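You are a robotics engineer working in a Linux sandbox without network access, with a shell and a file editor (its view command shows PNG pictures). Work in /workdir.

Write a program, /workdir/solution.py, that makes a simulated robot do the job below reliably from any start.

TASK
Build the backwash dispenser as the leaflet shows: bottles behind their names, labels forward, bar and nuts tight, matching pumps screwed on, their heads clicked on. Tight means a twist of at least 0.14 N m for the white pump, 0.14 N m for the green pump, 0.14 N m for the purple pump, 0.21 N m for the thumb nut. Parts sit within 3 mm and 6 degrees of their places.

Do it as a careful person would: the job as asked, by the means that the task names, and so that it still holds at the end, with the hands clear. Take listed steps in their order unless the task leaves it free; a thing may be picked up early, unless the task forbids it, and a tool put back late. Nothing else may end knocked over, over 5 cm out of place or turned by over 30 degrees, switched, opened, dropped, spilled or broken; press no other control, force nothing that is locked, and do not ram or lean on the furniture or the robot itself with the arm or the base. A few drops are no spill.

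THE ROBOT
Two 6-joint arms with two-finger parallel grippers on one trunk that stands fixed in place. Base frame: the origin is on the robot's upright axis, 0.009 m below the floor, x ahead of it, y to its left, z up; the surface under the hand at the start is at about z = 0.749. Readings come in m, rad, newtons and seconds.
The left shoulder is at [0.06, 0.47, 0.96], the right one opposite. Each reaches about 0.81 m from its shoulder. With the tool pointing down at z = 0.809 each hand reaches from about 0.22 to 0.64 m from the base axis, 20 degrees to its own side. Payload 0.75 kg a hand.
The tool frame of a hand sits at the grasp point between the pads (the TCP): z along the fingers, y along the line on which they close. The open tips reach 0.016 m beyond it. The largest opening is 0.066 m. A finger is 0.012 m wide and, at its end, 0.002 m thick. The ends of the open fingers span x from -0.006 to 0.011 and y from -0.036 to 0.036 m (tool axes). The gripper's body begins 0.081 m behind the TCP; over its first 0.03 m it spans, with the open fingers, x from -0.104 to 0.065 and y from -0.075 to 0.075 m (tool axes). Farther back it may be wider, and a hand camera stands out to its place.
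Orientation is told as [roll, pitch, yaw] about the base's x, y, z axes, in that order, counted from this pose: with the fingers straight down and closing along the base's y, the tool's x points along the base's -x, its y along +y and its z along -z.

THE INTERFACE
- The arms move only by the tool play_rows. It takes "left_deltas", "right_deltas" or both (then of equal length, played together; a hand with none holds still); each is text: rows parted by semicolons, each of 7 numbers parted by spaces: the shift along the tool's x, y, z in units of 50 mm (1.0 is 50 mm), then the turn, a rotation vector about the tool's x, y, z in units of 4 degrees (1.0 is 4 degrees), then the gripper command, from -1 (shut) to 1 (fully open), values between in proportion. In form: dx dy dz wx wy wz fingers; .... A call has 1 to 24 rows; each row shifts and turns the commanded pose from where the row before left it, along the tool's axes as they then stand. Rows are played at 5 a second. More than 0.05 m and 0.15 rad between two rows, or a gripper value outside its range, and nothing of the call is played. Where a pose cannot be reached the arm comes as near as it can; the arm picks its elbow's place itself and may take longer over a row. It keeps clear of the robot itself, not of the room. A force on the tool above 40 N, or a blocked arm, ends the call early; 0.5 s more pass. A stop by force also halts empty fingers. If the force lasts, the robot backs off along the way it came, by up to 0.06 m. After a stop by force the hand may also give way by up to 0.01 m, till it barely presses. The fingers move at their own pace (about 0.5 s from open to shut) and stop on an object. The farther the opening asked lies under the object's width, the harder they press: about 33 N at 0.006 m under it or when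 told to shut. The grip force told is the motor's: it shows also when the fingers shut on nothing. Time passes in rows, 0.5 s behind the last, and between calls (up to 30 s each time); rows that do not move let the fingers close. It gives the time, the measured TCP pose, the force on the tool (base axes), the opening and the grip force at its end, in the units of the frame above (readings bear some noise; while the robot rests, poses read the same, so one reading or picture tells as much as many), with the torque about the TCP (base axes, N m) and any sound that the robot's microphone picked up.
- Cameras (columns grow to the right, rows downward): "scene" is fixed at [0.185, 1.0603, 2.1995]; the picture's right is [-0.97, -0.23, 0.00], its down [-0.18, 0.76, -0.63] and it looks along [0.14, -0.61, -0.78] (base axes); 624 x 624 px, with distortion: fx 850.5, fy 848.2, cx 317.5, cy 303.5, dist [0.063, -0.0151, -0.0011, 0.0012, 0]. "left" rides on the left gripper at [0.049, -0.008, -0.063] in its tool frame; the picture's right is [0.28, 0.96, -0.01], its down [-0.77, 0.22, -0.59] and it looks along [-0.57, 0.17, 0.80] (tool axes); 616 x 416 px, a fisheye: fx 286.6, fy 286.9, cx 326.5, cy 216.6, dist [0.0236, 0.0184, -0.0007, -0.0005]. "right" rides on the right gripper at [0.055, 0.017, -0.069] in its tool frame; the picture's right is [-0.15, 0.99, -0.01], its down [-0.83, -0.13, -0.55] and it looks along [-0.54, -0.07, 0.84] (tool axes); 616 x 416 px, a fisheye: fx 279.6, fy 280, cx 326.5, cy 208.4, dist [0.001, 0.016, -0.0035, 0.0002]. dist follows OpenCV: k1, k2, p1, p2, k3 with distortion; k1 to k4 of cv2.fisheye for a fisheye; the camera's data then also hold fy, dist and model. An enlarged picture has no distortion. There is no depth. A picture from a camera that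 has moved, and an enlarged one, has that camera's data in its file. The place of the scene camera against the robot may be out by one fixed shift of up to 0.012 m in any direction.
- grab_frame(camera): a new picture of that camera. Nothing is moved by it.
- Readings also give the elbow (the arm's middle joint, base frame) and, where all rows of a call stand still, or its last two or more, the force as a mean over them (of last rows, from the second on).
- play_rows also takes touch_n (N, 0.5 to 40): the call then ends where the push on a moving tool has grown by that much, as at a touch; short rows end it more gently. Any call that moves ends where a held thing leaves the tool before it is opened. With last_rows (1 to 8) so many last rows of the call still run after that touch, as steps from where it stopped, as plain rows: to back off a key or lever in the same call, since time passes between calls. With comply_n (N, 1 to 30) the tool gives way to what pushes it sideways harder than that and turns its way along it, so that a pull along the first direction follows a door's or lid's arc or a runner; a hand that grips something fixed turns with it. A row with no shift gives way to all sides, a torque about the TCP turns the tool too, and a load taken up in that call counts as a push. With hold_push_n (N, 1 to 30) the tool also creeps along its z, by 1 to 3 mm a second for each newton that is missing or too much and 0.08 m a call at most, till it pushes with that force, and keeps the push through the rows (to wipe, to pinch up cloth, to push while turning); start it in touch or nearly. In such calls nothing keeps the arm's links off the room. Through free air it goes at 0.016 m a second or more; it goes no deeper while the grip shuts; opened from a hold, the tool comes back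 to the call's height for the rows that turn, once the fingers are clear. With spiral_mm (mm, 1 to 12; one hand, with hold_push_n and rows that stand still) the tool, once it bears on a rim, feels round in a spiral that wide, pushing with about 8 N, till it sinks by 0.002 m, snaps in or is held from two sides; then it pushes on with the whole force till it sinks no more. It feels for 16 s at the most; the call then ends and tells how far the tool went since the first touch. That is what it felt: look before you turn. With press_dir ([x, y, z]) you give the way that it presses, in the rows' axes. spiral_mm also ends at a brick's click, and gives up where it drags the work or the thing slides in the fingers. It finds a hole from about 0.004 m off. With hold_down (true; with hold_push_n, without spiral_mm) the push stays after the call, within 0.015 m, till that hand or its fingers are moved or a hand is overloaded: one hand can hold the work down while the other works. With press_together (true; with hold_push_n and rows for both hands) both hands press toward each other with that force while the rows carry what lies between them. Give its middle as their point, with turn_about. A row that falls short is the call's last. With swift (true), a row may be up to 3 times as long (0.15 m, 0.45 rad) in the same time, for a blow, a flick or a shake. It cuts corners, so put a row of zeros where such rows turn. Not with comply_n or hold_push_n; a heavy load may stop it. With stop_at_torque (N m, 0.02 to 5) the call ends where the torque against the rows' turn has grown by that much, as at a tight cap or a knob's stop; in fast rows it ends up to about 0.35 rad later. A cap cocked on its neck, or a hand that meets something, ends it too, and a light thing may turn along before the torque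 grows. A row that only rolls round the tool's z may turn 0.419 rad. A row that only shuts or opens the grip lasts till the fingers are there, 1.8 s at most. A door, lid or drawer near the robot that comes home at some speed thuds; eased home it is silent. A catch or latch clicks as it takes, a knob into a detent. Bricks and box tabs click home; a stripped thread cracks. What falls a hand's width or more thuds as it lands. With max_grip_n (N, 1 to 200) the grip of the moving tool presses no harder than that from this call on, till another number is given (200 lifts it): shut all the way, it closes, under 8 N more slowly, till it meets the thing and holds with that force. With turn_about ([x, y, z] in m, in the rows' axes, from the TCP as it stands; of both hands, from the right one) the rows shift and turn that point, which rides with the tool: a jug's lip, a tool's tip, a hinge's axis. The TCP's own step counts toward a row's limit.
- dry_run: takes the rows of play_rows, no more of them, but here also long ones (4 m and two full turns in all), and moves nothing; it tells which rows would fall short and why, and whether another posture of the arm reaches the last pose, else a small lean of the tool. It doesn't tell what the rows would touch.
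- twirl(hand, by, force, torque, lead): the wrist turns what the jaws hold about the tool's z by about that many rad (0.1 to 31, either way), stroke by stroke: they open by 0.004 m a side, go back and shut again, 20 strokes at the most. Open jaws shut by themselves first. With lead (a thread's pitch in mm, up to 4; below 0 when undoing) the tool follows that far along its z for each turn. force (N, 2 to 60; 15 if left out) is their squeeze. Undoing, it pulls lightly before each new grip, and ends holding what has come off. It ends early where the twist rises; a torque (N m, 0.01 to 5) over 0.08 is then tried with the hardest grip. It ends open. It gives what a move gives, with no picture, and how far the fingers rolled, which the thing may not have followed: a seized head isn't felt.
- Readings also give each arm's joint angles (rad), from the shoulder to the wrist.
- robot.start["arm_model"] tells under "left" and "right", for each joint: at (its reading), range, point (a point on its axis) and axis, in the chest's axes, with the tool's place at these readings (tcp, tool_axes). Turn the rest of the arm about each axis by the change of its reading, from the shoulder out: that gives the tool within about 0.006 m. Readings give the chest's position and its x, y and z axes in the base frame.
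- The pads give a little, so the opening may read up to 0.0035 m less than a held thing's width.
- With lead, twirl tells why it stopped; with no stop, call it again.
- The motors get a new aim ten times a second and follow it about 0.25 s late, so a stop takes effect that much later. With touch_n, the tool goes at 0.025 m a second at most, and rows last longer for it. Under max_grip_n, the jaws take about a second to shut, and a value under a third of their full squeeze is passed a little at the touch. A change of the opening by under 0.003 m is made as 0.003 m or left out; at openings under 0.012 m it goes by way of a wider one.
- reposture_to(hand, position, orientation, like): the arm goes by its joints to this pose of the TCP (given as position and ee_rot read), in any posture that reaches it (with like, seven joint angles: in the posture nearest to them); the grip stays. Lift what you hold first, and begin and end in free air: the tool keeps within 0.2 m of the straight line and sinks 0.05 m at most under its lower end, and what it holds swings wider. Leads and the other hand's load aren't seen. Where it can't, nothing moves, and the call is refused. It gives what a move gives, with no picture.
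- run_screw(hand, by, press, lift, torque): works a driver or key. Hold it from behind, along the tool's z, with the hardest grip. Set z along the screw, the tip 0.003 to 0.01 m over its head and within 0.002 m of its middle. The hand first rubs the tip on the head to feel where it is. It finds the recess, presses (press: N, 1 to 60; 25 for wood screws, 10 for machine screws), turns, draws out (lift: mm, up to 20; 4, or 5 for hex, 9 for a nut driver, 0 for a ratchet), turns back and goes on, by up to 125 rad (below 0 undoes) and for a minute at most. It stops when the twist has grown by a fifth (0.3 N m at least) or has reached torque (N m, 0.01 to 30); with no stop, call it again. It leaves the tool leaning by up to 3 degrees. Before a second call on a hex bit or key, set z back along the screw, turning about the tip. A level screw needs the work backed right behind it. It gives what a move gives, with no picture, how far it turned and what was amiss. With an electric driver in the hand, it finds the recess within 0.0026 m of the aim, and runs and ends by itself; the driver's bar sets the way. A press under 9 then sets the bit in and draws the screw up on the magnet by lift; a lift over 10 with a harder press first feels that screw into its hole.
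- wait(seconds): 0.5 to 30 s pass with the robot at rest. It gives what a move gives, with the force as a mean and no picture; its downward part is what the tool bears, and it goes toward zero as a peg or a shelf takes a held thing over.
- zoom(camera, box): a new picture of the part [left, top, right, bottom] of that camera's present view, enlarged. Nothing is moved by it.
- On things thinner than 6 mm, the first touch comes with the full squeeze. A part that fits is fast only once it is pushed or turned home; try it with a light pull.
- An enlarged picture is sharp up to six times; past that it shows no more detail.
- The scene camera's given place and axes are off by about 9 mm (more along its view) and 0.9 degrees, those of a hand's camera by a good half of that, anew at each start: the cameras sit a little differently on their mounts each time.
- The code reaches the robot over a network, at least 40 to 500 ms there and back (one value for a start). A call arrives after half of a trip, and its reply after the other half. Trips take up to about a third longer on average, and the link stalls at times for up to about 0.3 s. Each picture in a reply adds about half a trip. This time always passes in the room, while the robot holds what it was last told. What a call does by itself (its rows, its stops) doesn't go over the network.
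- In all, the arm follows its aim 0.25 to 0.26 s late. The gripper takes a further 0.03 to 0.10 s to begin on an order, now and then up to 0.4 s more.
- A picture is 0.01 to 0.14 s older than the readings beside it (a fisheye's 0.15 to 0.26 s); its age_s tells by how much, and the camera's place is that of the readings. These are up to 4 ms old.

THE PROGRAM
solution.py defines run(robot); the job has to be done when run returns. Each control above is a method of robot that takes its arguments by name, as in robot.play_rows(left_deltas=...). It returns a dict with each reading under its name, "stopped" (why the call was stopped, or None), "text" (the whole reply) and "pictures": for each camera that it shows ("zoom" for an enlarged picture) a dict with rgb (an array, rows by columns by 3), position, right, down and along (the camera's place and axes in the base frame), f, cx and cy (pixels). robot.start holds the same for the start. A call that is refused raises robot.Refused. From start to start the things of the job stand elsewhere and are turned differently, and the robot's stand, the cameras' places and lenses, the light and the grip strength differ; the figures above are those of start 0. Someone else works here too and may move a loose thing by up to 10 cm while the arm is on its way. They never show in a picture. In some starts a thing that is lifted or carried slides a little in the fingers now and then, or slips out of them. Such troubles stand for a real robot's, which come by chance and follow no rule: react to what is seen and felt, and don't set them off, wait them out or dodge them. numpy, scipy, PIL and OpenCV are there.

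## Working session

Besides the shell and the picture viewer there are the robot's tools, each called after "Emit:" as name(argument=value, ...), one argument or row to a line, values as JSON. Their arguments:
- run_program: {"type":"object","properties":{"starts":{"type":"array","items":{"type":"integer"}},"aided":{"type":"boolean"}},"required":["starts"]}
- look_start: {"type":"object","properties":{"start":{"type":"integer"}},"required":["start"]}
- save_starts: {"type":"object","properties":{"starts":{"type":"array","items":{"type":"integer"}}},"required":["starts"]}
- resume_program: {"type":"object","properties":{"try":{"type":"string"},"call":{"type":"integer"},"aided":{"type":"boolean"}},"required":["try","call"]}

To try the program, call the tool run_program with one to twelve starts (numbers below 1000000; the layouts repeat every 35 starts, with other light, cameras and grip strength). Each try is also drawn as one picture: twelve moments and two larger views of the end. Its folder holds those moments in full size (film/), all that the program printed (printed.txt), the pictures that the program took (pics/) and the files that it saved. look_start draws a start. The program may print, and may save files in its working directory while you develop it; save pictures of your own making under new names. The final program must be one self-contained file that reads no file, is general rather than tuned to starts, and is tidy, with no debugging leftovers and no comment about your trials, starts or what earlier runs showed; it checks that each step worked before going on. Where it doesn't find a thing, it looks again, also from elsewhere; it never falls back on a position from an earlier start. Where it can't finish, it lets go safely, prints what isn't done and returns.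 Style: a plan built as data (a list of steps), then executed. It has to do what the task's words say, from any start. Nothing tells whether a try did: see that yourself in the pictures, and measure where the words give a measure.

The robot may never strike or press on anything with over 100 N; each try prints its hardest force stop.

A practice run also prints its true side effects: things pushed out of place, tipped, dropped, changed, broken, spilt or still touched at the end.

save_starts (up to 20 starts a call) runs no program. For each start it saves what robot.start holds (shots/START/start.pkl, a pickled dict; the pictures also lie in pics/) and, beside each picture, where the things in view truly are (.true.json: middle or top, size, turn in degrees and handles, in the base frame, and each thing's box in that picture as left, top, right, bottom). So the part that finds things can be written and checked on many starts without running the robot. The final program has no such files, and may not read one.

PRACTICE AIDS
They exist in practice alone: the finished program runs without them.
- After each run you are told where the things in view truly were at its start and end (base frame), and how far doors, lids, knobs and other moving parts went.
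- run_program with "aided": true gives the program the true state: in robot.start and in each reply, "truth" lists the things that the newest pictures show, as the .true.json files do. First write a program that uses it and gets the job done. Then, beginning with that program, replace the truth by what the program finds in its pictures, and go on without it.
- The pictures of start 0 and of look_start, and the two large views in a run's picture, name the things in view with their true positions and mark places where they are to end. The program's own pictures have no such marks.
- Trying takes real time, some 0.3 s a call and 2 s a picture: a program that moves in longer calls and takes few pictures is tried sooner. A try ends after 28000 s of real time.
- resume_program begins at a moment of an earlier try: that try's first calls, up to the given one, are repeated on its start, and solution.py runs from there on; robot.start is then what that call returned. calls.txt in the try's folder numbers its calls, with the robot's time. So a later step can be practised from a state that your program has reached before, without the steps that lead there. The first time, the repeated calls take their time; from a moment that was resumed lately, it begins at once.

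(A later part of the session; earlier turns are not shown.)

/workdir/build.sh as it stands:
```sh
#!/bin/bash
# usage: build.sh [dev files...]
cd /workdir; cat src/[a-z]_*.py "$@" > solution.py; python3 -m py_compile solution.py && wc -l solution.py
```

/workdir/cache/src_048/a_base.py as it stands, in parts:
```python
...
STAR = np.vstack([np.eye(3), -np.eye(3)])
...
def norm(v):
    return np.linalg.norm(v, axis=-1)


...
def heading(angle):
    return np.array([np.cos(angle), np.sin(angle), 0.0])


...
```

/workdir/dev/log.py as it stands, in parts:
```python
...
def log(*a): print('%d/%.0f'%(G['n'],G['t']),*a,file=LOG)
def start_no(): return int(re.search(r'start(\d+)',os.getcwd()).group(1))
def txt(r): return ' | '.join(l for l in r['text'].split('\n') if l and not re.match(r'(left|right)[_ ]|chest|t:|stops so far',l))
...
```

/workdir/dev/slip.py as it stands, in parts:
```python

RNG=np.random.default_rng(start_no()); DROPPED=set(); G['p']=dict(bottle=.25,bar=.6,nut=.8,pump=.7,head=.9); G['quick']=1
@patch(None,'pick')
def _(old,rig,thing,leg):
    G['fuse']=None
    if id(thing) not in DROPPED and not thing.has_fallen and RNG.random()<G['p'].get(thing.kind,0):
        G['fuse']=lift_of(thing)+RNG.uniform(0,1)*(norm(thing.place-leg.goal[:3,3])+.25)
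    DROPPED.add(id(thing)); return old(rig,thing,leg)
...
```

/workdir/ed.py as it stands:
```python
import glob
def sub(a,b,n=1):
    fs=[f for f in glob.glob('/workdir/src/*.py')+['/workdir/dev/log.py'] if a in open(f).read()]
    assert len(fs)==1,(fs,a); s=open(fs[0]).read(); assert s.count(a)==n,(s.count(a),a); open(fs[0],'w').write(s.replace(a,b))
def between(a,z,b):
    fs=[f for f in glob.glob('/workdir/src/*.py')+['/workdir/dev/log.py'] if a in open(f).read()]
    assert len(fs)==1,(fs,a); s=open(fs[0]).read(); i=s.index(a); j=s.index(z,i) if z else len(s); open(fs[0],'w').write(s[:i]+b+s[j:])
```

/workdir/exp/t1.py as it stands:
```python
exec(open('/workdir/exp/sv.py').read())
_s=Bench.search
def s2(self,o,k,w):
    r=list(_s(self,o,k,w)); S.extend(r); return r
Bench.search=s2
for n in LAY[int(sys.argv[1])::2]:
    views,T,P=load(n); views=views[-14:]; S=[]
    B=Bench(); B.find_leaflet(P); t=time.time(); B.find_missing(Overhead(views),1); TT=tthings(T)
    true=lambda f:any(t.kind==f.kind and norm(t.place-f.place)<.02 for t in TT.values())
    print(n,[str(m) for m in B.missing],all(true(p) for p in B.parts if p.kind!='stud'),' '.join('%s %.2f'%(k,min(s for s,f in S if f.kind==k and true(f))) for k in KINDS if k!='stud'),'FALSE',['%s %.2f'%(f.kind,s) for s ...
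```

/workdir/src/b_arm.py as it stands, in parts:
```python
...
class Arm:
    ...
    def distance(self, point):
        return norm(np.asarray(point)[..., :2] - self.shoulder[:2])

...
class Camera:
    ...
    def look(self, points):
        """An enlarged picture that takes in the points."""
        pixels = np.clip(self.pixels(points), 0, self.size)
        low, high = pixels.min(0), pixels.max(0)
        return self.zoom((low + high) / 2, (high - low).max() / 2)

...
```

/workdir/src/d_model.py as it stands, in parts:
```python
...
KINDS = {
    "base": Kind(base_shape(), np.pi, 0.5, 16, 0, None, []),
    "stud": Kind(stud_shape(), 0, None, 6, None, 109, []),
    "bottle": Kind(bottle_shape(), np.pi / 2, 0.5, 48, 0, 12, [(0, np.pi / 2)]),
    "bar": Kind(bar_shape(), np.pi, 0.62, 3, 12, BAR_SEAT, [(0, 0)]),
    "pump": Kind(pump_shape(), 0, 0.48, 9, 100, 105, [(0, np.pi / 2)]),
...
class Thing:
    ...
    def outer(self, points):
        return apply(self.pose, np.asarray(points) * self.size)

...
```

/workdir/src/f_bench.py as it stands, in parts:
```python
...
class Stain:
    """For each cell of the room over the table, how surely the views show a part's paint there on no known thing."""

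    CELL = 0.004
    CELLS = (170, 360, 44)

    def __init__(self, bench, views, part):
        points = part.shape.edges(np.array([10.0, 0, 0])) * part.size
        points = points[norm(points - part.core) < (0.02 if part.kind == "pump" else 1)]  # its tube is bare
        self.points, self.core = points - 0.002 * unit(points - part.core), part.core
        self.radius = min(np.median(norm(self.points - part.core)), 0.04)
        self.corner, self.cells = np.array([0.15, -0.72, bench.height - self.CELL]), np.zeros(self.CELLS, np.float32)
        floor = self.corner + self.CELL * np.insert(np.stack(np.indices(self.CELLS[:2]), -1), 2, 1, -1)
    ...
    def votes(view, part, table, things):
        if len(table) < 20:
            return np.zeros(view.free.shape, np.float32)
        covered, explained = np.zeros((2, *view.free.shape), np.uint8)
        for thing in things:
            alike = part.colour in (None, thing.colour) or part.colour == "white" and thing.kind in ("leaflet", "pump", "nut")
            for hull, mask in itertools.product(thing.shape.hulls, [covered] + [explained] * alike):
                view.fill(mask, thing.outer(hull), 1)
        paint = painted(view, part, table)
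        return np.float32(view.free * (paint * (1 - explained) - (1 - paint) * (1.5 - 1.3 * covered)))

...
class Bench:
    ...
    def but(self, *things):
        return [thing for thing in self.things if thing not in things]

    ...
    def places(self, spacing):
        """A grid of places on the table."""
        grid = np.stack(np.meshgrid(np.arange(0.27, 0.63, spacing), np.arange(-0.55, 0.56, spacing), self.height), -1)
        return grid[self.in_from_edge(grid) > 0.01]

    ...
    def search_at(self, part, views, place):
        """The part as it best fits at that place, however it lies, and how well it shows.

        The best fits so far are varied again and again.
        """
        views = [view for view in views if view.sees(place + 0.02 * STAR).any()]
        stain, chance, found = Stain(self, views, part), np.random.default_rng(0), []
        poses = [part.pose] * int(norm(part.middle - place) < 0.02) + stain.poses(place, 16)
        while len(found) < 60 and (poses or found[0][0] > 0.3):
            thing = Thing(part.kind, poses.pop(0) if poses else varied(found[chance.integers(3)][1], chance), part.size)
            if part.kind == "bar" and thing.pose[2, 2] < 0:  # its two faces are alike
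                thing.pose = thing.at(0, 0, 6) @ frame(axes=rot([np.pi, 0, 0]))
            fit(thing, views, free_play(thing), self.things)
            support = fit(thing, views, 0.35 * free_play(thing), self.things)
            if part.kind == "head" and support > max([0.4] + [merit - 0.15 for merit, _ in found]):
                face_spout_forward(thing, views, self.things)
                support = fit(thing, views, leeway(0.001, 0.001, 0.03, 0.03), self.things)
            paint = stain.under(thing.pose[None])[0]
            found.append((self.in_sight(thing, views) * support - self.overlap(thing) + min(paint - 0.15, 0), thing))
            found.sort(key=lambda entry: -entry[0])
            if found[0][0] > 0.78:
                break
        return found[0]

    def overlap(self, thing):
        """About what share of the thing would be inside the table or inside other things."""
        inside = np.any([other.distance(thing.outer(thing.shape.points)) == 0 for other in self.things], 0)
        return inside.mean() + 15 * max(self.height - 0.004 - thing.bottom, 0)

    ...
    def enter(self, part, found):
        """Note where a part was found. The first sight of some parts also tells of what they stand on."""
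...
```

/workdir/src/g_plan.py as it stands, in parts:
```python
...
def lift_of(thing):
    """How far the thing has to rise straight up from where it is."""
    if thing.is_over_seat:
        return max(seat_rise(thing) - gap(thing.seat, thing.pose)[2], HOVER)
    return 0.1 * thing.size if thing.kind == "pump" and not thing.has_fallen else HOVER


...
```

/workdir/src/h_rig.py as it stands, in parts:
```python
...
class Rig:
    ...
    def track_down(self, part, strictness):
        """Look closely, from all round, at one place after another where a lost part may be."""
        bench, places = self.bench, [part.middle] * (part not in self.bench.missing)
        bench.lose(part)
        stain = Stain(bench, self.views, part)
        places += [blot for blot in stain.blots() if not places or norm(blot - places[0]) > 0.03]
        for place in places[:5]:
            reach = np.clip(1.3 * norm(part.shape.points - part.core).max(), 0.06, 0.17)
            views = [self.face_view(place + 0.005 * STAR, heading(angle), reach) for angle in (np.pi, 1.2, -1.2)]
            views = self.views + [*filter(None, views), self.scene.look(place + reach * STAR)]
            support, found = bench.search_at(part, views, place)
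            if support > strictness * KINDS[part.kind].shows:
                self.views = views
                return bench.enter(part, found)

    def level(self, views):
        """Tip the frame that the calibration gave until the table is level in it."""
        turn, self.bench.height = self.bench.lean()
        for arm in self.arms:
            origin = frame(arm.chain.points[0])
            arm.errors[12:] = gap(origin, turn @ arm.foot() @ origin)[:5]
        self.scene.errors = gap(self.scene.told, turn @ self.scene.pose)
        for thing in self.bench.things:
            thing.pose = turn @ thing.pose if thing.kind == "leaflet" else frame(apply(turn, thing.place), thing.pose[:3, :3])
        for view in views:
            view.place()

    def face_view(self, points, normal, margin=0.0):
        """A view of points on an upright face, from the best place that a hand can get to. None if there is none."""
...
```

```bash
cd /workdir && cat > /tmp/e.py <<'E'
from ed import *
sub('min(paint - 0.15, 0)','min(paint - 0.05, 0)')
sub('''            alike = part.colour in (None, thing.colour) or part.colour == "white" and thing.kind in ("leaflet", "pump", "nut")
''','''            alike = part.colour in (None, thing.colour) or thing.kind == "leaflet" \\
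                or part.colour == "white" and thing.kind in ("pump", "nut")
''')
sub('CELLS = (170, 360, 44)','CELLS = (150, 360, 44)')
sub('''        inside = np.any([other.distance(thing.outer(thing.shape.points)) == 0 for other in self.things], 0)
''','''        points = thing.outer(thing.shape.points)
        inside = np.any([other.distance(points) == 0 for other in self.but(self.fixtures["rest"])], 0)
''')
between('''        for place in places[:5]:''','''    def level(''','''        best, best_support = None, strictness * 0.7 * KINDS[part.kind].shows
        for place in places[:5]:
            reach = np.clip(1.3 * norm(part.shape.points - part.core).max(), 0.06, 0.17)
            views = [self.face_view(place + 0.005 * STAR, heading(angle), reach) for angle in (np.pi, 1.2, -1.2)]
            self.views += [*filter(None, views), self.scene.look(place + reach * STAR)]
            support, found = bench.search_at(part, self.views, place)
            if support > best_support:
                best, best_support = found, support
            if support > KINDS[part.kind].shows:
                break
        if best:
            bench.enter(part, best)

''')
sub('''        G['fuse']=lift_of(thing)+RNG.uniform(0,1)*(norm(thing.place-leg.goal[:3,3])+.25)''','x') if 0 else None
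sub("def start_no():","def print(*a,_p=print,**k): _p(*a,**k) if k or not str(a[0]).startswith('While') else None\ndef start_no():")
E
PYTHONPATH=. python3 /tmp/e.py
sed -i "s/G\['fuse'\]=lift_of(thing)+RNG.uniform(0,1)\*(norm(thing.place-leg.goal\[:3,3\])+.25)/G['fuse']=lift_of(thing)*.8+RNG.uniform(0,1)**2*(norm(thing.place-leg.goal[:3,3])+.15)/; s/default_rng(start_no())/default_rng(start_no()+1000)/; s/bottle=.25,bar=.6,nut=.8,pump=.7,head=.9/bottle=.2,bar=.8,nut=.7,pump=.6,head=.7/" dev/slip.py; grep -n "fuse'\]=lift" dev/slip.py; sed -i 's/_p(\*a,\*\*k) if k or not/_p(*(a if k else [str(a)[:110]]),**k) if k or not/' dev/log.py; ./build.sh dev/log.py dev/slip.py; du -sh cache/rc; (timeout 280 python3 exp/t1.py 0 | tail -4 & timeout 280 python3 exp/t1.py 1 | tail -4; wait)
```

```text
7:        G['fuse']=lift_of(thing)*.8+RNG.uniform(0,1)**2*(norm(thing.place-leg.goal[:3,3])+.15)
2813 solution.py
1012M	cache/rc
4 [] True base 0.77 bottle 0.63 bar 0.81 pump 0.56 head 0.63 nut 0.71 FALSE ['base 0.43', 'base 0.43', 'bottle 0.33', 'bottle 0.22', 'bottle 0.24', 'bottle 0.26', 'bottle 0.23', 'bar 0.59', 'bar 0.48', 'pump 0.30', 'pump 0.30', 'head 0.41', 'head 0.31', 'head 0.24', 'head 0.37', 'head 0.30', 'head 0.28', 'head 0.00', 'head 0.46', 'head 0.30', 'head 0.25', 'head 0.32', 'head 0.38', 'head 0.18', 'head 0.25', 'nut 0.55', 'nut 0.45', 'nut 0.58', 'nut 0.39', 'nut 0.31', 'nut 0.40', 'nut 0.51', 'nut 0.33', 'nut 0.28', 'nut 0.30', 'nut 0.24', 'nut 0.28', 'nut 0.27', 'nut 0.26', 'nut 0.24', 'nut 0.23', 'nut 0.30']
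6 [] True base 0.69 bottle 0.58 bar 0.85 pump 0.55 head 0.63 nut 0.69 FALSE ['base 0.34', 'base 0.33', 'bottle 0.33', 'bottle 0.34', 'bottle 0.26', 'bottle 0.00', 'bar 0.66', 'bar 0.58', 'pump 0.25', 'pump 0.23', 'pump 0.25', 'pump 0.24', 'pump 0.27', 'pump 0.24', 'head 0.42', 'head 0.37', 'head 0.39', 'head 0.24', 'head 0.28', 'head 0.36', 'head 0.00', 'head 0.30', 'head 0.27', 'head 0.29', 'head 0.26', 'head 0.30', 'head 0.23', 'head 0.30', 'head 0.28', 'head 0.00', 'nut 0.55', 'nut 0.51', 'nut 0.52', 'nut 0.36', 'nut 0.28', 'nut 0.42', 'nut 0.34', 'nut 0.27', 'nut 0.24', 'nut 0.26', 'nut 0.25', 'nut 0.00', 'nut 0.28', 'nut 0.28', 'nut 0.25', 'nut 0.00', 'nut 0.24', 'nut 0.23']
9 [] True base 0.69 bottle 0.53 bar 0.75 pump 0.56 head 0.74 nut 0.77 FALSE ['base 0.37', 'bottle 0.23', 'bottle 0.32', 'bottle 0.24', 'bottle 0.27', 'bottle 0.22', 'bottle 0.23', 'bottle 0.24', 'bar 0.47', 'bar 0.57', 'pump 0.23', 'pump 0.26', 'pump 0.28', 'head 0.39', 'head 0.43', 'head 0.42', 'head 0.32', 'head 0.43', 'head 0.19', 'head 0.32', 'head 0.41', 'head 0.22', 'head 0.25', 'head 0.30', 'head 0.25', 'head 0.39', 'head 0.28', 'head 0.26', 'head 0.35', 'nut 0.54', 'nut 0.53', 'nut 0.52', 'nut 0.44', 'nut 0.39', 'nut 0.35', 'nut 0.32', 'nut 0.29', 'nut 0.25', 'nut 0.29', 'nut 0.25', 'nut 0.29', 'nut 0.25', 'nut 0.28', 'nut 0.24', 'nut 0.00']
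12 [] True base 0.75 bottle 0.58 bar 0.78 pump 0.53 head 0.71 nut 0.71 FALSE ['base 0.32', 'base 0.30', 'bottle 0.28', 'bottle 0.35', 'bottle 0.30', 'bottle 0.36', 'bottle 0.00', 'bottle 0.29', 'bottle 0.25', 'bottle 0.23', 'bar 0.56', 'bar 0.52', 'pump 0.22', 'pump 0.26', 'pump 0.28', 'pump 0.26', 'pump 0.29', 'pump 0.21', 'pump 0.19', 'head 0.31', 'head 0.34', 'head 0.35', 'head 0.26', 'head 0.32', 'head 0.35', 'head 0.31', 'head 0.26', 'head 0.24', 'head 0.23', 'head 0.36', 'head 0.26', 'head 0.26', 'head 0.21', 'head 0.30', 'nut 0.52', 'nut 0.47', 'nut 0.41', 'nut 0.46', 'nut 0.42', 'nut 0.29', 'nut 0.24', 'nut 0.40', 'nut 0.28', 'nut 0.25', 'nut 0.32', 'nut 0.28', 'nut 0.00', 'nut 0.28', 'nut 0.22', 'nut 0.35']
5 [] True base 0.62 bottle 0.60 bar 0.80 pump 0.58 head 0.73 nut 0.62 FALSE ['base 0.28', 'bottle 0.00', 'bottle 0.22', 'bottle 0.21', 'bar 0.48', 'bar 0.59', 'pump 0.24', 'pump 0.22', 'pump 0.22', 'pump 0.22', 'pump 0.21', 'head 0.46', 'head 0.32', 'head 0.28', 'head 0.31', 'head 0.26', 'head 0.29', 'head 0.31', 'head 0.00', 'head 0.25', 'head 0.26', 'head 0.23', 'head 0.32', 'head 0.30', 'head 0.40', 'head 0.00', 'head 0.34', 'head 0.25', 'nut 0.52', 'nut 0.46', 'nut 0.44', 'nut 0.25', 'nut 0.41', 'nut 0.42', 'nut 0.30', 'nut 0.28', 'nut 0.36', 'nut 0.29', 'nut 0.50', 'nut 0.50', 'nut 0.26', 'nut 0.26', 'nut 0.22']
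8 [] True base 0.78 bottle 0.61 bar 0.74 pump 0.63 head 0.67 nut 0.74 FALSE ['base 0.26', 'bottle 0.22', 'bottle 0.24', 'bottle 0.21', 'bottle 0.00', 'bottle 0.22', 'bottle 0.24', 'bottle 0.22', 'bottle 0.28', 'bar 0.49', 'bar 0.54', 'pump 0.25', 'pump 0.29', 'pump 0.22', 'pump 0.25', 'pump 0.24', 'pump 0.23', 'pump 0.22', 'pump 0.24', 'head 0.32', 'head 0.35', 'head 0.30', 'head 0.27', 'head 0.39', 'head 0.32', 'head 0.28', 'head 0.33', 'head 0.34', 'head 0.36', 'head 0.00', 'head 0.35', 'head 0.33', 'head 0.32', 'head 0.30', 'head 0.32', 'head 0.26', 'nut 0.50', 'nut 0.49', 'nut 0.48', 'nut 0.38', 'nut 0.43', 'nut 0.44', 'nut 0.36', 'nut 0.25', 'nut 0.27', 'nut 0.33', 'nut 0.32', 'nut 0.35', 'nut 0.27', 'nut 0.00', 'nut 0.00', 'nut 0.00']
10 [] True base 0.82 bottle 0.65 bar 0.88 pump 0.60 head 0.65 nut 0.73 FALSE ['base 0.34', 'bottle 0.33', 'bottle 0.28', 'bottle 0.28', 'bottle 0.25', 'bottle 0.30', 'bottle 0.28', 'bottle 0.22', 'bottle 0.25', 'bar 0.60', 'bar 0.56', 'pump 0.27', 'pump 0.26', 'pump 0.22', 'pump 0.25', 'pump 0.25', 'head 0.41', 'head 0.30', 'head 0.33', 'head 0.33', 'head 0.31', 'head 0.33', 'head 0.17', 'head 0.43', 'head 0.31', 'head 0.31', 'head 0.25', 'head 0.27', 'head 0.27', 'head 0.24', 'head 0.32', 'head 0.33', 'head 0.30', 'nut 0.54', 'nut 0.30', 'nut 0.38', 'nut 0.56', 'nut 0.30', 'nut 0.55', 'nut 0.45', 'nut 0.34', 'nut 0.29', 'nut 0.22', 'nut 0.26', 'nut 0.24', 'nut 0.23', 'nut 0.23']
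13 [] True base 0.73 bottle 0.60 bar 0.88 pump 0.55 head 0.61 nut 0.70 FALSE ['base 0.24', 'base 0.40', 'bottle 0.29', 'bottle 0.25', 'bottle 0.29', 'bottle 0.00', 'bottle 0.23', 'bottle 0.24', 'bottle 0.25', 'bottle 0.21', 'bottle 0.22', 'bar 0.60', 'bar 0.62', 'pump 0.21', 'pump 0.23', 'pump 0.25', 'pump 0.26', 'pump 0.22', 'pump 0.19', 'head 0.37', 'head 0.43', 'head 0.39', 'head 0.29', 'head 0.39', 'head 0.28', 'head 0.28', 'head 0.26', 'head 0.30', 'head 0.39', 'head 0.31', 'head 0.18', 'head 0.37', 'head 0.30', 'head 0.31', 'head 0.37', 'head 0.29', 'nut 0.41', 'nut 0.39', 'nut 0.58', 'nut 0.37', 'nut 0.53', 'nut 0.55', 'nut 0.27', 'nut 0.29', 'nut 0.24', 'nut 0.24', 'nut 0.28', 'nut 0.25', 'nut 0.27', 'nut 0.22', 'nut 0.27', 'nut 0.21', 'nut 0.22', 'nut 0.31']
```

Emit:
run_program(
  starts=[31,1,2,4,6,8,9,11,13,14,15,16],
  aided=true,
)

```text
start 31: the program ran to its end; ended at 2135 s after 1406 calls; force stops 0; side effects: none; picture: runs/050_start31/film.png
truly, at the start (base frame, m): dispenser base middle [0.519, 0.004, 0.813], turned -177.0 degrees; white shampoo bottle middle [0.614, 0.421, 0.811], turned -67.0 degrees; green conditioner bottle middle [0.602, 0.317, 0.811], turned 170.0 degrees; purple toner bottle middle [0.524, 0.391, 0.811], turned -71.0 degrees; locking bar middle [0.43, 0.353, 0.763], turned 124.0 degrees; white pump middle [0.659, -0.281, 0.829], turned -113.0 degrees; white pump head middle [0.447, -0.127, 0.759], turned 111.0 degrees; green pump middle [0.638, -0.343, 0.829], turned 132.0 degrees; green pump head middle [0.539, -0.196, 0.759], turned -72.0 degrees; purple pump middle [0.68, -0.218, 0.829], turned -131.0 degrees; purple pump head middle [0.511, -0.262, 0.759], turned -85.0 degrees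; thumb nut middle [0.482, -0.373, 0.756], turned 9.0 degrees; thumb nut middle [0.433, -0.237, 0.756], turned -92.0 degrees; bar rest middle [0.432, 0.358, 0.754], turned -74.0 degrees
truly, at the end (base frame, m): dispenser base middle [0.365, 0.023, 0.813], turned 93.0 degrees; white shampoo bottle middle [0.369, -0.056, 0.824], turned 93.0 degrees; green conditioner bottle middle [0.365, 0.023, 0.824], turned 93.0 degrees; purple toner bottle middle [0.361, 0.104, 0.824], turned 93.0 degrees; locking bar middle [0.365, 0.022, 0.861], turned -87.0 degrees; white pump middle [0.369, -0.056, 0.852], turned -87.0 degrees; white pump head middle [0.379, -0.055, 0.924], turned 93.0 degrees; green pump middle [0.365, 0.023, 0.852], turned 172.0 degrees; green pump head middle [0.376, 0.023, 0.923], turned 93.0 degrees; purple pump middle [0.361, 0.104, 0.852], turned -135.0 degrees; purple pump head middle [0.372, 0.105, 0.923], turned 95.0 degrees; thumb nut middle [0.357, 0.17, 0.878], turned -49.0 degrees; thumb nut middle [0.372, -0.123, 0.878], turned -24.0 degrees

start 1: the program ran to its end; ended at 976 s after 528 calls; force stops 0; side effects: none; picture: runs/050_start1/film.png
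truly, at the start (base frame, m): dispenser base middle [0.495, -0.051, 0.798], turned 15.0 degrees; white shampoo bottle middle [0.656, 0.163, 0.797], turned -56.0 degrees; green conditioner bottle middle [0.557, 0.375, 0.797], turned -100.0 degrees; purple toner bottle middle [0.511, 0.252, 0.797], turned -167.0 degrees; locking bar middle [0.427, 0.215, 0.752], turned 90.0 degrees; white pump middle [0.582, -0.284, 0.813], turned -144.0 degrees; white pump head middle [0.446, -0.264, 0.748], turned -98.0 degrees; green pump middle [0.542, -0.237, 0.813], turned -65.0 degrees; green pump head middle [0.385, -0.514, 0.748], turned -93.0 degrees; purple pump middle [0.622, -0.332, 0.813], turned 78.0 degrees; purple pump head middle [0.412, -0.315, 0.748], turned -125.0 degrees; thumb nut middle [0.32, -0.282, 0.745], turned 22.0 degrees; thumb nut middle [0.362, -0.393, 0.745], turned -84.0 degrees; bar rest middle [0.424, 0.215, 0.743], turned -90.0 degrees; pump stand middle [0.582, -0.284, 0.788], turned -50.0 degrees
truly, at the end (base frame, m): dispenser base middle [0.35, -0.05, 0.798], turned 95.0 degrees; white shampoo bottle middle [0.528, 0.069, 0.764], turned 66.0 degrees; green conditioner bottle middle [0.557, 0.375, 0.797], turned -100.0 degrees; purple toner bottle middle [0.511, 0.252, 0.797], turned -167.0 degrees; locking bar middle [0.595, 0.498, 0.741], turned -7.0 degrees; white pump middle [0.582, -0.284, 0.813], turned -144.0 degrees; white pump head middle [0.446, -0.264, 0.748], turned -98.0 degrees; green pump middle [0.542, -0.237, 0.813], turned -65.0 degrees; green pump head middle [0.385, -0.514, 0.748], turned -93.0 degrees; purple pump middle [0.622, -0.332, 0.813], turned 78.0 degrees; purple pump head middle [0.412, -0.315, 0.748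], turned -125.0 degrees; thumb nut middle [0.32, -0.282, 0.745], turned 22.0 degrees; thumb nut middle [0.362, -0.393, 0.745], turned -84.0 degrees
('Stopped: too many tries went wrong. Not done: stand the white bottle behind its name; stand the green bottle

start 2: the program ran to its end; ended at 1941 s after 1441 calls; force stops 0; side effects: bw pump green on the floor; bw pump green was dropped, not set down; picture: runs/050_start2/film.png
truly, at the start (base frame, m): dispenser base middle [0.565, -0.034, 0.808], turned -97.0 degrees; green conditioner bottle middle [0.631, 0.4, 0.807], turned -58.0 degrees; purple toner bottle middle [0.594, 0.206, 0.807], turned -94.0 degrees; locking bar middle [0.387, 0.265, 0.763], turned -84.0 degrees; white pump middle [0.594, -0.43, 0.823], turned -61.0 degrees; white pump head middle [0.408, -0.378, 0.759], turned -49.0 degrees; green pump middle [0.666, -0.332, 0.823], turned 122.0 degrees; green pump head middle [0.585, -0.254, 0.759], turned 73.0 degrees; purple pump middle [0.63, -0.381, 0.823], turned 79.0 degrees; purple pump head middle [0.408, -0.465, 0.759], turned 84.0 degrees; thumb nut middle [0.482, -0.217, 0.756], turned -89.0 degrees; thumb nut middle [0.376, -0.226, 0.756], turned -72.0 degrees; pump stand middle [0.63, -0.381, 0.798], turned -126.0 degrees; bar rest middle [0.382, 0.262, 0.755], turned -95.0 degrees
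truly, at the end (base frame, m): dispenser base middle [0.37, -0.038, 0.808], turned -89.0 degrees; white shampoo bottle middle [0.369, 0.035, 0.819], turned -89.0 degrees; green conditioner bottle middle [0.371, -0.039, 0.819], turned -89.0 degrees; purple toner bottle middle [0.372, -0.111, 0.819], turned -89.0 degrees; locking bar middle [0.37, -0.038, 0.853], turned 91.0 degrees; white pump middle [0.369, 0.035, 0.846], turned -12.0 degrees; white pump head middle [0.358, 0.035, 0.912], turned -89.0 degrees; green pump middle [0.256, -0.055, 0.044], turned 180.0 degrees; green pump head middle [0.585, -0.254, 0.759], turned 73.0 degrees; purple pump middle [0.372, -0.111, 0.846], turned 85.0 degrees; purple pump head middle [0.362, -0.111, 0.911], turned -90.0 degrees; thumb nut middle [0.373, -0.174, 0.869], turned 7.0 degrees; thumb nut middle [0.367, 0.098, 0.869], turned -168.0 degrees
('GIVEUP', <<run_path>.Thing object at 0x7fb5637972f0>)

start 4: the program ran to its end; ended at 2106 s after 1112 calls; force stops 0; side effects: none; picture: runs/050_start4/film.png
truly, at the start (base frame, m): dispenser base middle [0.481, 0.128, 0.79], turned -74.0 degrees; white shampoo bottle middle [0.491, 0.441, 0.788], turned 144.0 degrees; green conditioner bottle middle [0.406, 0.513, 0.788], turned -59.0 degrees; purple toner bottle middle [0.39, 0.389, 0.788], turned -121.0 degrees; locking bar middle [0.287, 0.307, 0.746], turned 87.0 degrees; white pump middle [0.559, -0.177, 0.804], turned -80.0 degrees; white pump head middle [0.484, -0.228, 0.741], turned -96.0 degrees; green pump middle [0.574, -0.296, 0.804], turned -81.0 degrees; green pump head middle [0.434, -0.149, 0.741], turned -59.0 degrees; purple pump middle [0.567, -0.236, 0.804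], turned -95.0 degrees; purple pump head middle [0.361, -0.301, 0.741], turned 60.0 degrees; thumb nut middle [0.369, -0.033, 0.738], turned -50.0 degrees; thumb nut middle [0.315, -0.131, 0.738], turned -71.0 degrees; bar rest middle [0.289, 0.307, 0.737], turned -98.0 degrees; pump stand middle [0.567, -0.236, 0.78], turned -83.0 degrees
truly, at the end (base frame, m): dispenser base middle [0.48, 0.128, 0.79], turned -74.0 degrees; white shampoo bottle middle [0.462, 0.197, 0.8], turned -74.0 degrees; green conditioner bottle middle [0.48, 0.127, 0.8], turned 106.0 degrees; purple toner bottle middle [0.5, 0.058, 0.8], turned -74.0 degrees; locking bar middle [0.48, 0.128, 0.834], turned 106.0 degrees; white pump middle [0.559, -0.177, 0.804], turned -80.0 degrees; white pump head middle [0.484, -0.228, 0.741], turned -96.0 degrees; green pump middle [0.574, -0.296, 0.804], turned -81.0 degrees; green pump head middle [0.434, -0.149, 0.741], turned -59.0 degrees; purple pump middle [0.567, -0.236, 0.804], turned -95.0 degrees; purple pump head middle [0.361, -0.301, 0.741], turned 60.0 degrees; thumb nut middle [0.312, 0.0, 0.738], turned -52.0 degrees; thumb nut middle [0.516, 0.0, 0.85], turned 100.0 degrees
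('GIVEUP', <<run_path>.Thing object at 0x7fde271589e0>)
('Stopped: no grip takes the white pump to its seat. Not done: screw the white pump tight; screw the green pum

start 6: the program ran to its end; ended at 3659 s after 1991 calls; force stops 0; side effects: bw pump white on the floor; picture: runs/050_start6/film.png
truly, at the start (base frame, m): dispenser base middle [0.421, 0.0, 0.791], turned -38.0 degrees; white shampoo bottle middle [0.56, 0.285, 0.789], turned -22.0 degrees; green conditioner bottle middle [0.565, 0.392, 0.789], turned -101.0 degrees; purple toner bottle middle [0.487, 0.183, 0.789], turned -178.0 degrees; locking bar middle [0.325, 0.376, 0.746], turned -96.0 degrees; white pump middle [0.542, -0.26, 0.805], turned 93.0 degrees; white pump head middle [0.246, -0.364, 0.742], turned -112.0 degrees; green pump middle [0.513, -0.378, 0.805], turned 100.0 degrees; green pump head middle [0.372, -0.231, 0.742], turned 127.0 degrees; purple pump middle [0.527, -0.319, 0.805], turned -147.0 degrees; purple pump head middle [0.292, -0.328, 0.742], turned -73.0 degrees; thumb nut middle [0.266, -0.18, 0.738], turned 133.0 degrees; thumb nut middle [0.259, -0.267, 0.738], turned -106.0 degrees; pump stand middle [0.527, -0.319, 0.78], turned -104.0 degrees; bar rest middle [0.321, 0.371, 0.737], turned -90.0 degrees; leaflet middle [0.733, 0.034, 0.868], turned -85.0 degrees
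truly, at the end (base frame, m): dispenser base middle [0.385, -0.031, 0.791], turned -57.0 degrees; white shampoo bottle middle [0.345, 0.032, 0.801], turned -57.0 degrees; green conditioner bottle middle [0.385, -0.03, 0.801], turned -57.0 degrees; purple toner bottle middle [0.426, -0.093, 0.801], turned -57.0 degrees; locking bar middle [0.385, -0.03, 0.835], turned 123.0 degrees; white pump middle [0.136, -0.121, 0.037], turned 125.0 degrees; white pump head middle [0.24, -0.368, 0.742], turned -122.0 degrees; green pump middle [0.385, -0.03, 0.828], turned 74.0 degrees; green pump head middle [0.377, -0.036, 0.893], turned -57.0 degrees; purple pump middle [0.426, -0.093, 0.828], turned -157.0 degrees; purple pump head middle [0.417, -0.098, 0.893], turned -57.0 degrees; thumb nut middle [0.458, -0.144, 0.851], turned -24.0 degrees; thumb nut middle [0.312, 0.083, 0.851], turned 168.0 degrees
('GIVEUP', <<run_path>.Thing object at 0x7f8970611040>)

start 8: the program ran to its end; ended at 2296 s after 1358 calls; force stops 0; side effects: none; picture: runs/050_start8/film.png
truly, at the start (base frame, m): dispenser base middle [0.574, -0.103, 0.814], turned 80.0 degrees; white shampoo bottle middle [0.639, 0.249, 0.812], turned -42.0 degrees; green conditioner bottle middle [0.486, 0.232, 0.812], turned 148.0 degrees; purple toner bottle middle [0.54, 0.136, 0.812], turned -111.0 degrees; locking bar middle [0.4, 0.135, 0.763], turned 99.0 degrees; white pump middle [0.62, -0.465, 0.83], turned 10.0 degrees; white pump head middle [0.422, -0.391, 0.76], turned -121.0 degrees; green pump middle [0.634, -0.333, 0.83], turned 143.0 degrees; green pump head middle [0.539, -0.346, 0.76], turned 113.0 degrees; purple pump middle [0.627, -0.399, 0.83],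 turned -150.0 degrees; purple pump head middle [0.426, -0.464, 0.76], turned 105.0 degrees; thumb nut middle [0.457, -0.312, 0.756], turned -101.0 degrees; thumb nut middle [0.374, -0.224, 0.756], turned -86.0 degrees; bar rest middle [0.404, 0.132, 0.754], turned -67.0 degrees
truly, at the end (base frame, m): dispenser base middle [0.38, -0.119, 0.814], turned 95.0 degrees; white shampoo bottle middle [0.388, -0.199, 0.825], turned 95.0 degrees; green conditioner bottle middle [0.381, -0.118, 0.825], turned 95.0 degrees; purple toner bottle middle [0.372, -0.039, 0.825], turned 95.0 degrees; locking bar middle [0.538, 0.203, 0.752], turned 120.0 degrees; white pump middle [0.62, -0.465, 0.83], turned 10.0 degrees; white pump head middle [0.422, -0.391, 0.76], turned -121.0 degrees; green pump middle [0.634, -0.333, 0.83], turned 143.0 degrees; green pump head middle [0.56, -0.406, 0.76], turned 115.0 degrees; purple pump middle [0.627, -0.399, 0.83], turned -150.0 degrees; purple pump head middle [0.48, -0.451, 0.76], turned 75.0 degrees; thumb nut middle [0.519, -0.348, 0.756], turned -116.0 degrees; thumb nut middle [0.493, -0.398, 0.756], turned -101.0 degrees
('Stopped: no grip takes the bar to its seat. Not done: lay the locking bar on; screw thumb nut 1 tight; screw

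start 9: the program ran to its end; ended at 2646 s after 1614 calls; force stops 0; side effects: none; picture: runs/050_start9/film.png
truly, at the start (base frame, m): dispenser base middle [0.486, -0.01, 0.793], turned 22.0 degrees; white shampoo bottle middle [0.561, 0.362, 0.791], turned -104.0 degrees; green conditioner bottle middle [0.702, 0.449, 0.791], turned -96.0 degrees; purple toner bottle middle [0.535, 0.259, 0.791], turned -38.0 degrees; locking bar middle [0.44, 0.372, 0.748], turned 82.0 degrees; white pump middle [0.594, -0.327, 0.808], turned -90.0 degrees; white pump head middle [0.455, -0.288, 0.743], turned 93.0 degrees; green pump middle [0.603, -0.266, 0.808], turned 133.0 degrees; green pump head middle [0.409, -0.146, 0.743], turned 70.0 degrees; purple pump middle [0.612, -0.204, 0.808], turned -114.0 degrees; purple pump head middle [0.473, -0.158, 0.743], turned -90.0 degrees; thumb nut middle [0.43, -0.333, 0.739], turned -60.0 degrees; thumb nut middle [0.377, -0.209, 0.739], turned 62.0 degrees; bar rest middle [0.438, 0.374, 0.739], turned -88.0 degrees; pump stand middle [0.603, -0.266, 0.782], turned -98.0 degrees
truly, at the end (base frame, m): dispenser base middle [0.349, -0.021, 0.793], turned 92.0 degrees; white shampoo bottle middle [0.35, -0.096, 0.803], turned 92.0 degrees; green conditioner bottle middle [0.349, -0.02, 0.803], turned 92.0 degrees; purple toner bottle middle [0.347, 0.055, 0.803], turned 92.0 degrees; locking bar middle [0.349, -0.02, 0.838], turned -89.0 degrees; white pump middle [0.35, -0.096, 0.83], turned 70.0 degrees; white pump head middle [0.361, -0.096, 0.897], turned 91.0 degrees; green pump middle [0.349, -0.02, 0.83], turned -157.0 degrees; green pump head middle [0.36, -0.02, 0.898], turned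 91.0 degrees; purple pump middle [0.347, 0.055, 0.83], turned -80.0 degrees; purple pump head middle [0.358, 0.055, 0.897], turned 91.0 degrees; thumb nut middle [0.352, -0.159, 0.855], turned -43.0 degrees; thumb nut middle [0.345, 0.117, 0.855], turned 130.0 degrees

start 11: the program ran to its end; ended at 2768 s after 1461 calls; force stops 0; side effects: none; picture: runs/050_start11/film.png
truly, at the start (base frame, m): dispenser base middle [0.563, -0.096, 0.794], turned 91.0 degrees; white shampoo bottle middle [0.546, 0.25, 0.793], turned -75.0 degrees; green conditioner bottle middle [0.6, 0.177, 0.793], turned -103.0 degrees; purple toner bottle middle [0.645, 0.352, 0.793], turned -50.0 degrees; locking bar middle [0.396, 0.291, 0.752], turned 74.0 degrees; white pump middle [0.582, -0.4, 0.808], turned -168.0 degrees; white pump head middle [0.465, -0.359, 0.747], turned 67.0 degrees; green pump middle [0.556, -0.348, 0.808], turned -163.0 degrees; green pump head middle [0.404, -0.217, 0.747], turned -153.0 degrees; purple pump middle [0.607, -0.452, 0.808], turned -56.0 degrees; purple pump head middle [0.374, -0.368, 0.747], turned -97.0 degrees; thumb nut middle [0.341, -0.222, 0.744], turned -81.0 degrees; thumb nut middle [0.44, -0.291, 0.744], turned 130.0 degrees; pump stand middle [0.582, -0.4, 0.784], turned -64.0 degrees; bar rest middle [0.391, 0.29, 0.743], turned -80.0 degrees
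truly, at the end (base frame, m): dispenser base middle [0.358, -0.016, 0.794], turned 107.0 degrees; white shampoo bottle middle [0.38, -0.082, 0.804], turned 107.0 degrees; green conditioner bottle middle [0.359, -0.016, 0.804], turned 108.0 degrees; purple toner bottle middle [0.338, 0.05, 0.804], turned 107.0 degrees; locking bar middle [0.358, -0.017, 0.836], turned 107.0 degrees; white pump middle [0.38, -0.082, 0.829], turned -75.0 degrees; white pump head middle [0.389, -0.08, 0.892], turned 107.0 degrees; green pump middle [0.359, -0.016, 0.829], turned -131.0 degrees; green pump head middle [0.368, -0.013, 0.891], turned 107.0 degrees; purple pump middle [0.338, 0.05, 0.829], turned -129.0 degrees; purple pump head middle [0.348, 0.054, 0.891], turned 108.0 degrees; thumb nut middle [0.32, 0.106, 0.851], turned -172.0 degrees; thumb nut middle [0.396, -0.139, 0.851], turned 100.0 degrees

start 13: the program ran to its end; ended at 866 s after 502 calls; force stops 0; side effects: none; picture: runs/050_start13/film.png
truly, at the start (base frame, m): dispenser base middle [0.599, -0.063, 0.804], turned -54.0 degrees; white shampoo bottle middle [0.675, 0.171, 0.803], turned -118.0 degrees; green conditioner bottle middle [0.686, 0.255, 0.803], turned -133.0 degrees; purple toner bottle middle [0.615, 0.307, 0.803], turned -145.0 degrees; locking bar middle [0.528, 0.295, 0.762], turned -60.0 degrees; white pump middle [0.628, -0.33, 0.818], turned -129.0 degrees; white pump head middle [0.498, -0.312, 0.757], turned -128.0 degrees; green pump middle [0.615, -0.274, 0.818], turned 105.0 degrees; green pump head middle [0.444, -0.293, 0.757], turned 129.0 degrees; purple pump middle [0.641, -0.386, 0.818], turned -29.0 degrees; purple pump head middle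 [0.344, -0.403, 0.757], turned -8.0 degrees; thumb nut middle [0.34, -0.201, 0.754], turned -94.0 degrees; thumb nut middle [0.367, -0.32, 0.754], turned -101.0 degrees; pump stand middle [0.628, -0.33, 0.794], turned -77.0 degrees; bar rest middle [0.526, 0.297, 0.754], turned -93.0 degrees
truly, at the end (base frame, m): dispenser base middle [0.359, -0.02, 0.804], turned -101.0 degrees; white shampoo bottle middle [0.5, -0.005, 0.772], turned 29.0 degrees; green conditioner bottle middle [0.686, 0.255, 0.803], turned -133.0 degrees; purple toner bottle middle [0.615, 0.307, 0.803], turned -145.0 degrees; locking bar middle [0.528, 0.295, 0.762], turned -60.0 degrees; white pump middle [0.628, -0.33, 0.818], turned -129.0 degrees; white pump head middle [0.498, -0.312, 0.757], turned -128.0 degrees; green pump middle [0.615, -0.274, 0.818], turned 105.0 degrees; green pump head middle [0.444, -0.293, 0.757], turned 129.0 degrees; purple pump middle [0.641, -0.386, 0.818], turned -29.0 degrees; purple pump head middle [0.344, -0.403, 0.757], turned -8.0 degrees; thumb nut middle [0.45, -0.22, 0.754], turned -79.0 degrees; thumb nut middle [0.367, -0.32, 0.754], turned -101.0 degrees
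('Stopped: too many tries went wrong. Not done: stand the white bottle behind its name; stand the green bottle

start 14: the program ran to its end; ended at 2409 s after 1648 calls; force stops 0; side effects: none; picture: runs/050_start14/film.png
truly, at the start (base frame, m): dispenser base middle [0.459, 0.113, 0.801], turned 178.0 degrees; white shampoo bottle middle [0.431, 0.386, 0.8], turned -101.0 degrees; green conditioner bottle middle [0.451, 0.468, 0.8], turned -46.0 degrees; purple toner bottle middle [0.545, 0.229, 0.8], turned -84.0 degrees; locking bar middle [0.305, 0.401, 0.757], turned 99.0 degrees; white pump middle [0.563, -0.214, 0.816], turned 2.0 degrees; white pump head middle [0.454, -0.037, 0.753], turned -95.0 degrees; green pump middle [0.53, -0.165, 0.816], turned 96.0 degrees; green pump head middle [0.358, -0.184, 0.753], turned -64.0 degrees; purple pump middle [0.496, -0.116, 0.816], turned -173.0 degrees; purple pump head middle [0.411, -0.284, 0.753], turned -19.0 degrees; thumb nut middle [0.321, -0.16, 0.75], turned -59.0 degrees; thumb nut middle [0.411, -0.141, 0.75], turned 115.0 degrees; pump stand middle [0.53, -0.165, 0.791], turned -56.0 degrees; bar rest middle [0.308, 0.402, 0.748], turned -97.0 degrees
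truly, at the end (base frame, m): dispenser base middle [0.314, -0.023, 0.801], turned -87.0 degrees; white shampoo bottle middle [0.311, 0.048, 0.811], turned -87.0 degrees; green conditioner bottle middle [0.315, -0.023, 0.811], turned -87.0 degrees; purple toner bottle middle [0.318, -0.095, 0.811], turned -87.0 degrees; locking bar middle [0.315, -0.022, 0.845], turned 93.0 degrees; white pump middle [0.311, 0.048, 0.837], turned -54.0 degrees; white pump head middle [0.301, 0.048, 0.902], turned -88.0 degrees; green pump middle [0.315, -0.023, 0.837], turned 92.0 degrees; green pump head middle [0.304, -0.023, 0.902], turned -87.0 degrees; purple pump middle [0.318, -0.095, 0.837], turned 13.0 degrees; purple pump head middle [0.308, -0.095, 0.902], turned -87.0 degrees; thumb nut middle [0.307, 0.11, 0.86], turned 173.0 degrees; thumb nut middle [0.321, -0.156, 0.86], turned 109.0 degrees

start 15: the program ran to its end; ended at 1905 s after 952 calls; force stops 0; side effects: none; picture: runs/050_start15/film.png
truly, at the start (base frame, m): dispenser base middle [0.504, 0.116, 0.802], turned -177.0 degrees; white shampoo bottle middle [0.656, 0.399, 0.8], turned -103.0 degrees; green conditioner bottle middle [0.5, 0.3, 0.8], turned -11.0 degrees; purple toner bottle middle [0.544, 0.416, 0.8], turned -69.0 degrees; locking bar middle [0.419, 0.417, 0.753], turned -106.0 degrees; white pump middle [0.678, -0.082, 0.817], turned -4.0 degrees; white pump head middle [0.637, -0.302, 0.749], turned -154.0 degrees; green pump middle [0.662, -0.21, 0.817], turned -123.0 degrees; green pump head middle [0.407, -0.095, 0.749], turned -95.0 degrees; purple pump middle [0.67, -0.146, 0.817], turned 3.0 degrees; purple pump head middle [0.517, -0.034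, 0.749], turned 33.0 degrees; thumb nut middle [0.503, -0.29, 0.746], turned -139.0 degrees; thumb nut middle [0.383, -0.225, 0.746], turned -81.0 degrees; bar rest middle [0.421, 0.413, 0.744], turned -106.0 degrees; pump stand middle [0.67, -0.146, 0.791], turned -97.0 degrees
truly, at the end (base frame, m): dispenser base middle [0.378, -0.018, 0.802], turned -79.0 degrees; white shampoo bottle middle [0.556, 0.349, 0.766], turned -97.0 degrees; green conditioner bottle middle [0.502, 0.299, 0.8], turned -10.0 degrees; purple toner bottle middle [0.544, 0.416, 0.8], turned -69.0 degrees; locking bar middle [0.419, 0.417, 0.753], turned -106.0 degrees; white pump middle [0.678, -0.082, 0.817], turned -4.0 degrees; white pump head middle [0.637, -0.302, 0.749], turned -154.0 degrees; green pump middle [0.662, -0.21, 0.817], turned -123.0 degrees; green pump head middle [0.448, -0.308, 0.749], turned 8.0 degrees; purple pump middle [0.67, -0.146, 0.817], turned 3.0 degrees; purple pump head middle [0.454, -0.39, 0.749], turned -86.0 degrees; thumb nut middle [0.503, -0.29, 0.746], turned -139.0 degrees; thumb nut middle [0.521, -0.222, 0.746], turned -49.0 degrees
('Stopped: too many tries went wrong. Not done: stand the white bottle behind its name; stand the green bottle

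start 16: the program ran to its end; ended at 3039 s after 1569 calls; force stops 0; side effects: none; picture: runs/050_start16/film.png
truly, at the start (base frame, m): dispenser base middle [0.409, -0.109, 0.804], turned 142.0 degrees; white shampoo bottle middle [0.433, 0.118, 0.803], turned -92.0 degrees; green conditioner bottle middle [0.472, 0.239, 0.803], turned -39.0 degrees; purple toner bottle middle [0.407, 0.33, 0.803], turned -131.0 degrees; locking bar middle [0.29, 0.212, 0.76], turned 102.0 degrees; white pump middle [0.605, -0.351, 0.819], turned 24.0 degrees; white pump head middle [0.417, -0.304, 0.755], turned 13.0 degrees; green pump middle [0.616, -0.23, 0.819], turned 125.0 degrees; green pump head middle [0.471, -0.351, 0.755], turned -30.0 degrees; purple pump middle [0.611, -0.29, 0.819], turned 152.0 degrees; purple pump head middle [0.43, -0.452, 0.755], turned -75.0 degrees; thumb nut middle [0.294, -0.313, 0.752], turned -62.0 degrees; thumb nut middle [0.413, -0.517, 0.752], turned -126.0 degrees; bar rest middle [0.288, 0.215, 0.751], turned -98.0 degrees; pump stand middle [0.611, -0.29, 0.794], turned -95.0 degrees; leaflet middle [0.691, 0.054, 0.881], turned -71.0 degrees
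truly, at the end (base frame, m): dispenser base middle [0.356, -0.059, 0.804], turned 137.0 degrees; white shampoo bottle middle [0.41, -0.108, 0.814], turned 137.0 degrees; green conditioner bottle middle [0.356, -0.058, 0.814], turned 137.0 degrees; purple toner bottle middle [0.303, -0.008, 0.814], turned 137.0 degrees; locking bar middle [0.356, -0.059, 0.849], turned -43.0 degrees; white pump middle [0.41, -0.108, 0.841], turned 63.0 degrees; white pump head middle [0.417, -0.101, 0.908], turned 136.0 degrees; green pump middle [0.356, -0.058, 0.841], turned 128.0 degrees; green pump head middle [0.363, -0.051, 0.907], turned 137.0 degrees; purple pump middle [0.303, -0.008, 0.841], turned -161.0 degrees; purple pump head middle [0.31, -0.002, 0.908], turned 137.0 degrees; thumb nut middle [0.257, 0.033, 0.864], turned -131.0 degrees; thumb nut middle [0.455, -0.151, 0.864], turned 157.0 degrees
```

```bash
cd /workdir && python3 sumlog.py 050 'EXC|Error|GIVEUP truth' | sed -E 's/ (J[0-9]+) BAD.*//' | cut -c1-110
```

```text
== 1 528/970  4 stand the white bottle behind its nam
    114 EXC the bar slipped out of the fingers
    322 EXC the white bottle slipped out of the fingers
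    366,396,422,448,474 EXC in recover no grip gets at the fallen white bottle
    527 GIVEUP truth T[528 69 764] y66 t90
== 2 1441/1941  15 click the purple head on cpu146
    90 EXC the bar slipped out of the fingers
    625 EXC the purple bottle won't go in
    823 EXC the nut slipped out of the fingers
    1044 EXC the green pump slipped out of the fingers
    1156 EXC in recover Failed the green pump is nowhere to be seen
    1157 GIVEUP truth T[256 -55 44] y180 t54
    1188 EXC the purple pump slipped out of the fingers
    1352 EXC the purple head slipped out of the fingers
== 4 1112/2105  10 screw the white pump tight cpu224
    95 EXC the nut slipped out of the fingers
    169 EXC the nut is not where it was
    281,307,333,359,385 EXC in recover no grip gets at the fallen nut
    412 GIVEUP truth T[ 368 -201 738] y-35 t0
    557 EXC the purple bottle slipped out of the fingers
    738 EXC the purple bottle doesn't lie in the fingers as it should
    838 EXC the bar slipped out of the fingers
    923 EXC the bar didn't stay where it was put
    1108 EXC Failed no grip takes the white pump to its seat
== 6 1991/3658  15 click the purple head on cpu718
    400 EXC the bar slipped out of the fingers
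    628,751 EXC the nut slipped out of the fingers
    984 EXC the white pump slipped out of the fingers
    1300 EXC in recover Failed the white pump is nowhere to be seen
    1301 GIVEUP truth T[ 136 -121 37] y125 t40
    1407 EXC the purple pump slipped out of the fingers
    1572 EXC the purple head slipped out of the fingers
    1612 EXC in recover no grip gets at the fallen purple head
    1665,1719,1775 EXC in recover the fingers don't get round the purple head
== 8 1358/2295  7 lay the locking bar on cpu345
    90 EXC the purple head slipped out of the fingers
    158 EXC the nut slipped out of the fingers
    617 EXC the green bottle slipped out of the fingers
    1041 EXC the purple bottle won't go in
    1354 EXC Failed no grip takes the bar to its seat
== 9 1614/2645  15 click the purple head on cpu185
    92 EXC the nut slipped out of the fingers
    232 EXC the green head slipped out of the fingers
    800 EXC the bar slipped out of the fingers
    1028 EXC the white pump slipped out of the fingers
    1201 EXC the green pump slipped out of the fingers
== 11 1461/2767  15 click the purple head on cpu229
    90,694 EXC the nut slipped out of the fingers
    210 EXC something is in the way of the green head
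    391 EXC the white bottle slipped out of the fingers
    849 EXC the white pump slipped out of the fingers
    1022 EXC the purple pump slipped out of the fingers
    1137 EXC the white head slipped out of the fingers
    1294 EXC the purple head slipped out of the fingers
== 13 502/861  4 stand the white bottle behind its nam
    291 EXC the white bottle slipped out of the fingers
    340,370,396,422,448 EXC in recover no grip gets at the fallen white bottle
    501 GIVEUP truth T[500 -5 772] y29 t90
== 14 1648/2408  15 click the purple head on cpu351
    72 EXC the nut is not where it was
    550 EXC the bar slipped out of the fingers
    791 EXC the white pump slipped out of the fingers
    952 EXC the green pump slipped out of the fingers
    1063 EXC the purple pump slipped out of the fingers
    1302 EXC in recover the purple pump won't go in
    1446 EXC the white head slipped out of the fingers
== 15 952/1899  4 stand the white bottle behind its nam
    91 EXC the green head slipped out of the fingers
    158 EXC the nut slipped out of the fingers
    262 EXC something is in the way of the green bottle
    325 EXC the purple head slipped out of the fingers
    677 EXC the white bottle slipped out of the fingers
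    794,820,846,872,898 EXC in recover no grip gets at the fallen white bottle
    951 GIVEUP truth T[556 349 766] y-97 t90
== 16 1569/3038  15 click the purple head on cpu386
    383 EXC the bar slipped out of the fingers
    548,779 EXC the nut slipped out of the fingers
    661 EXC in recover no grip gets at the fallen nut
    943 EXC the green pump slipped out of the fingers
    1109 EXC the white head slipped out of the fingers
    1403 EXC the purple head slipped out of the fingers
== 31 1406/2134  15 click the purple head on cpu115
    418 EXC the purple bottle slipped out of the fingers
    607 EXC the bar slipped out of the fingers
    774 EXC the nut slipped out of the fingers
    879 EXC the white pump slipped out of the fingers
    1043 EXC the purple pump slipped out of the fingers
```

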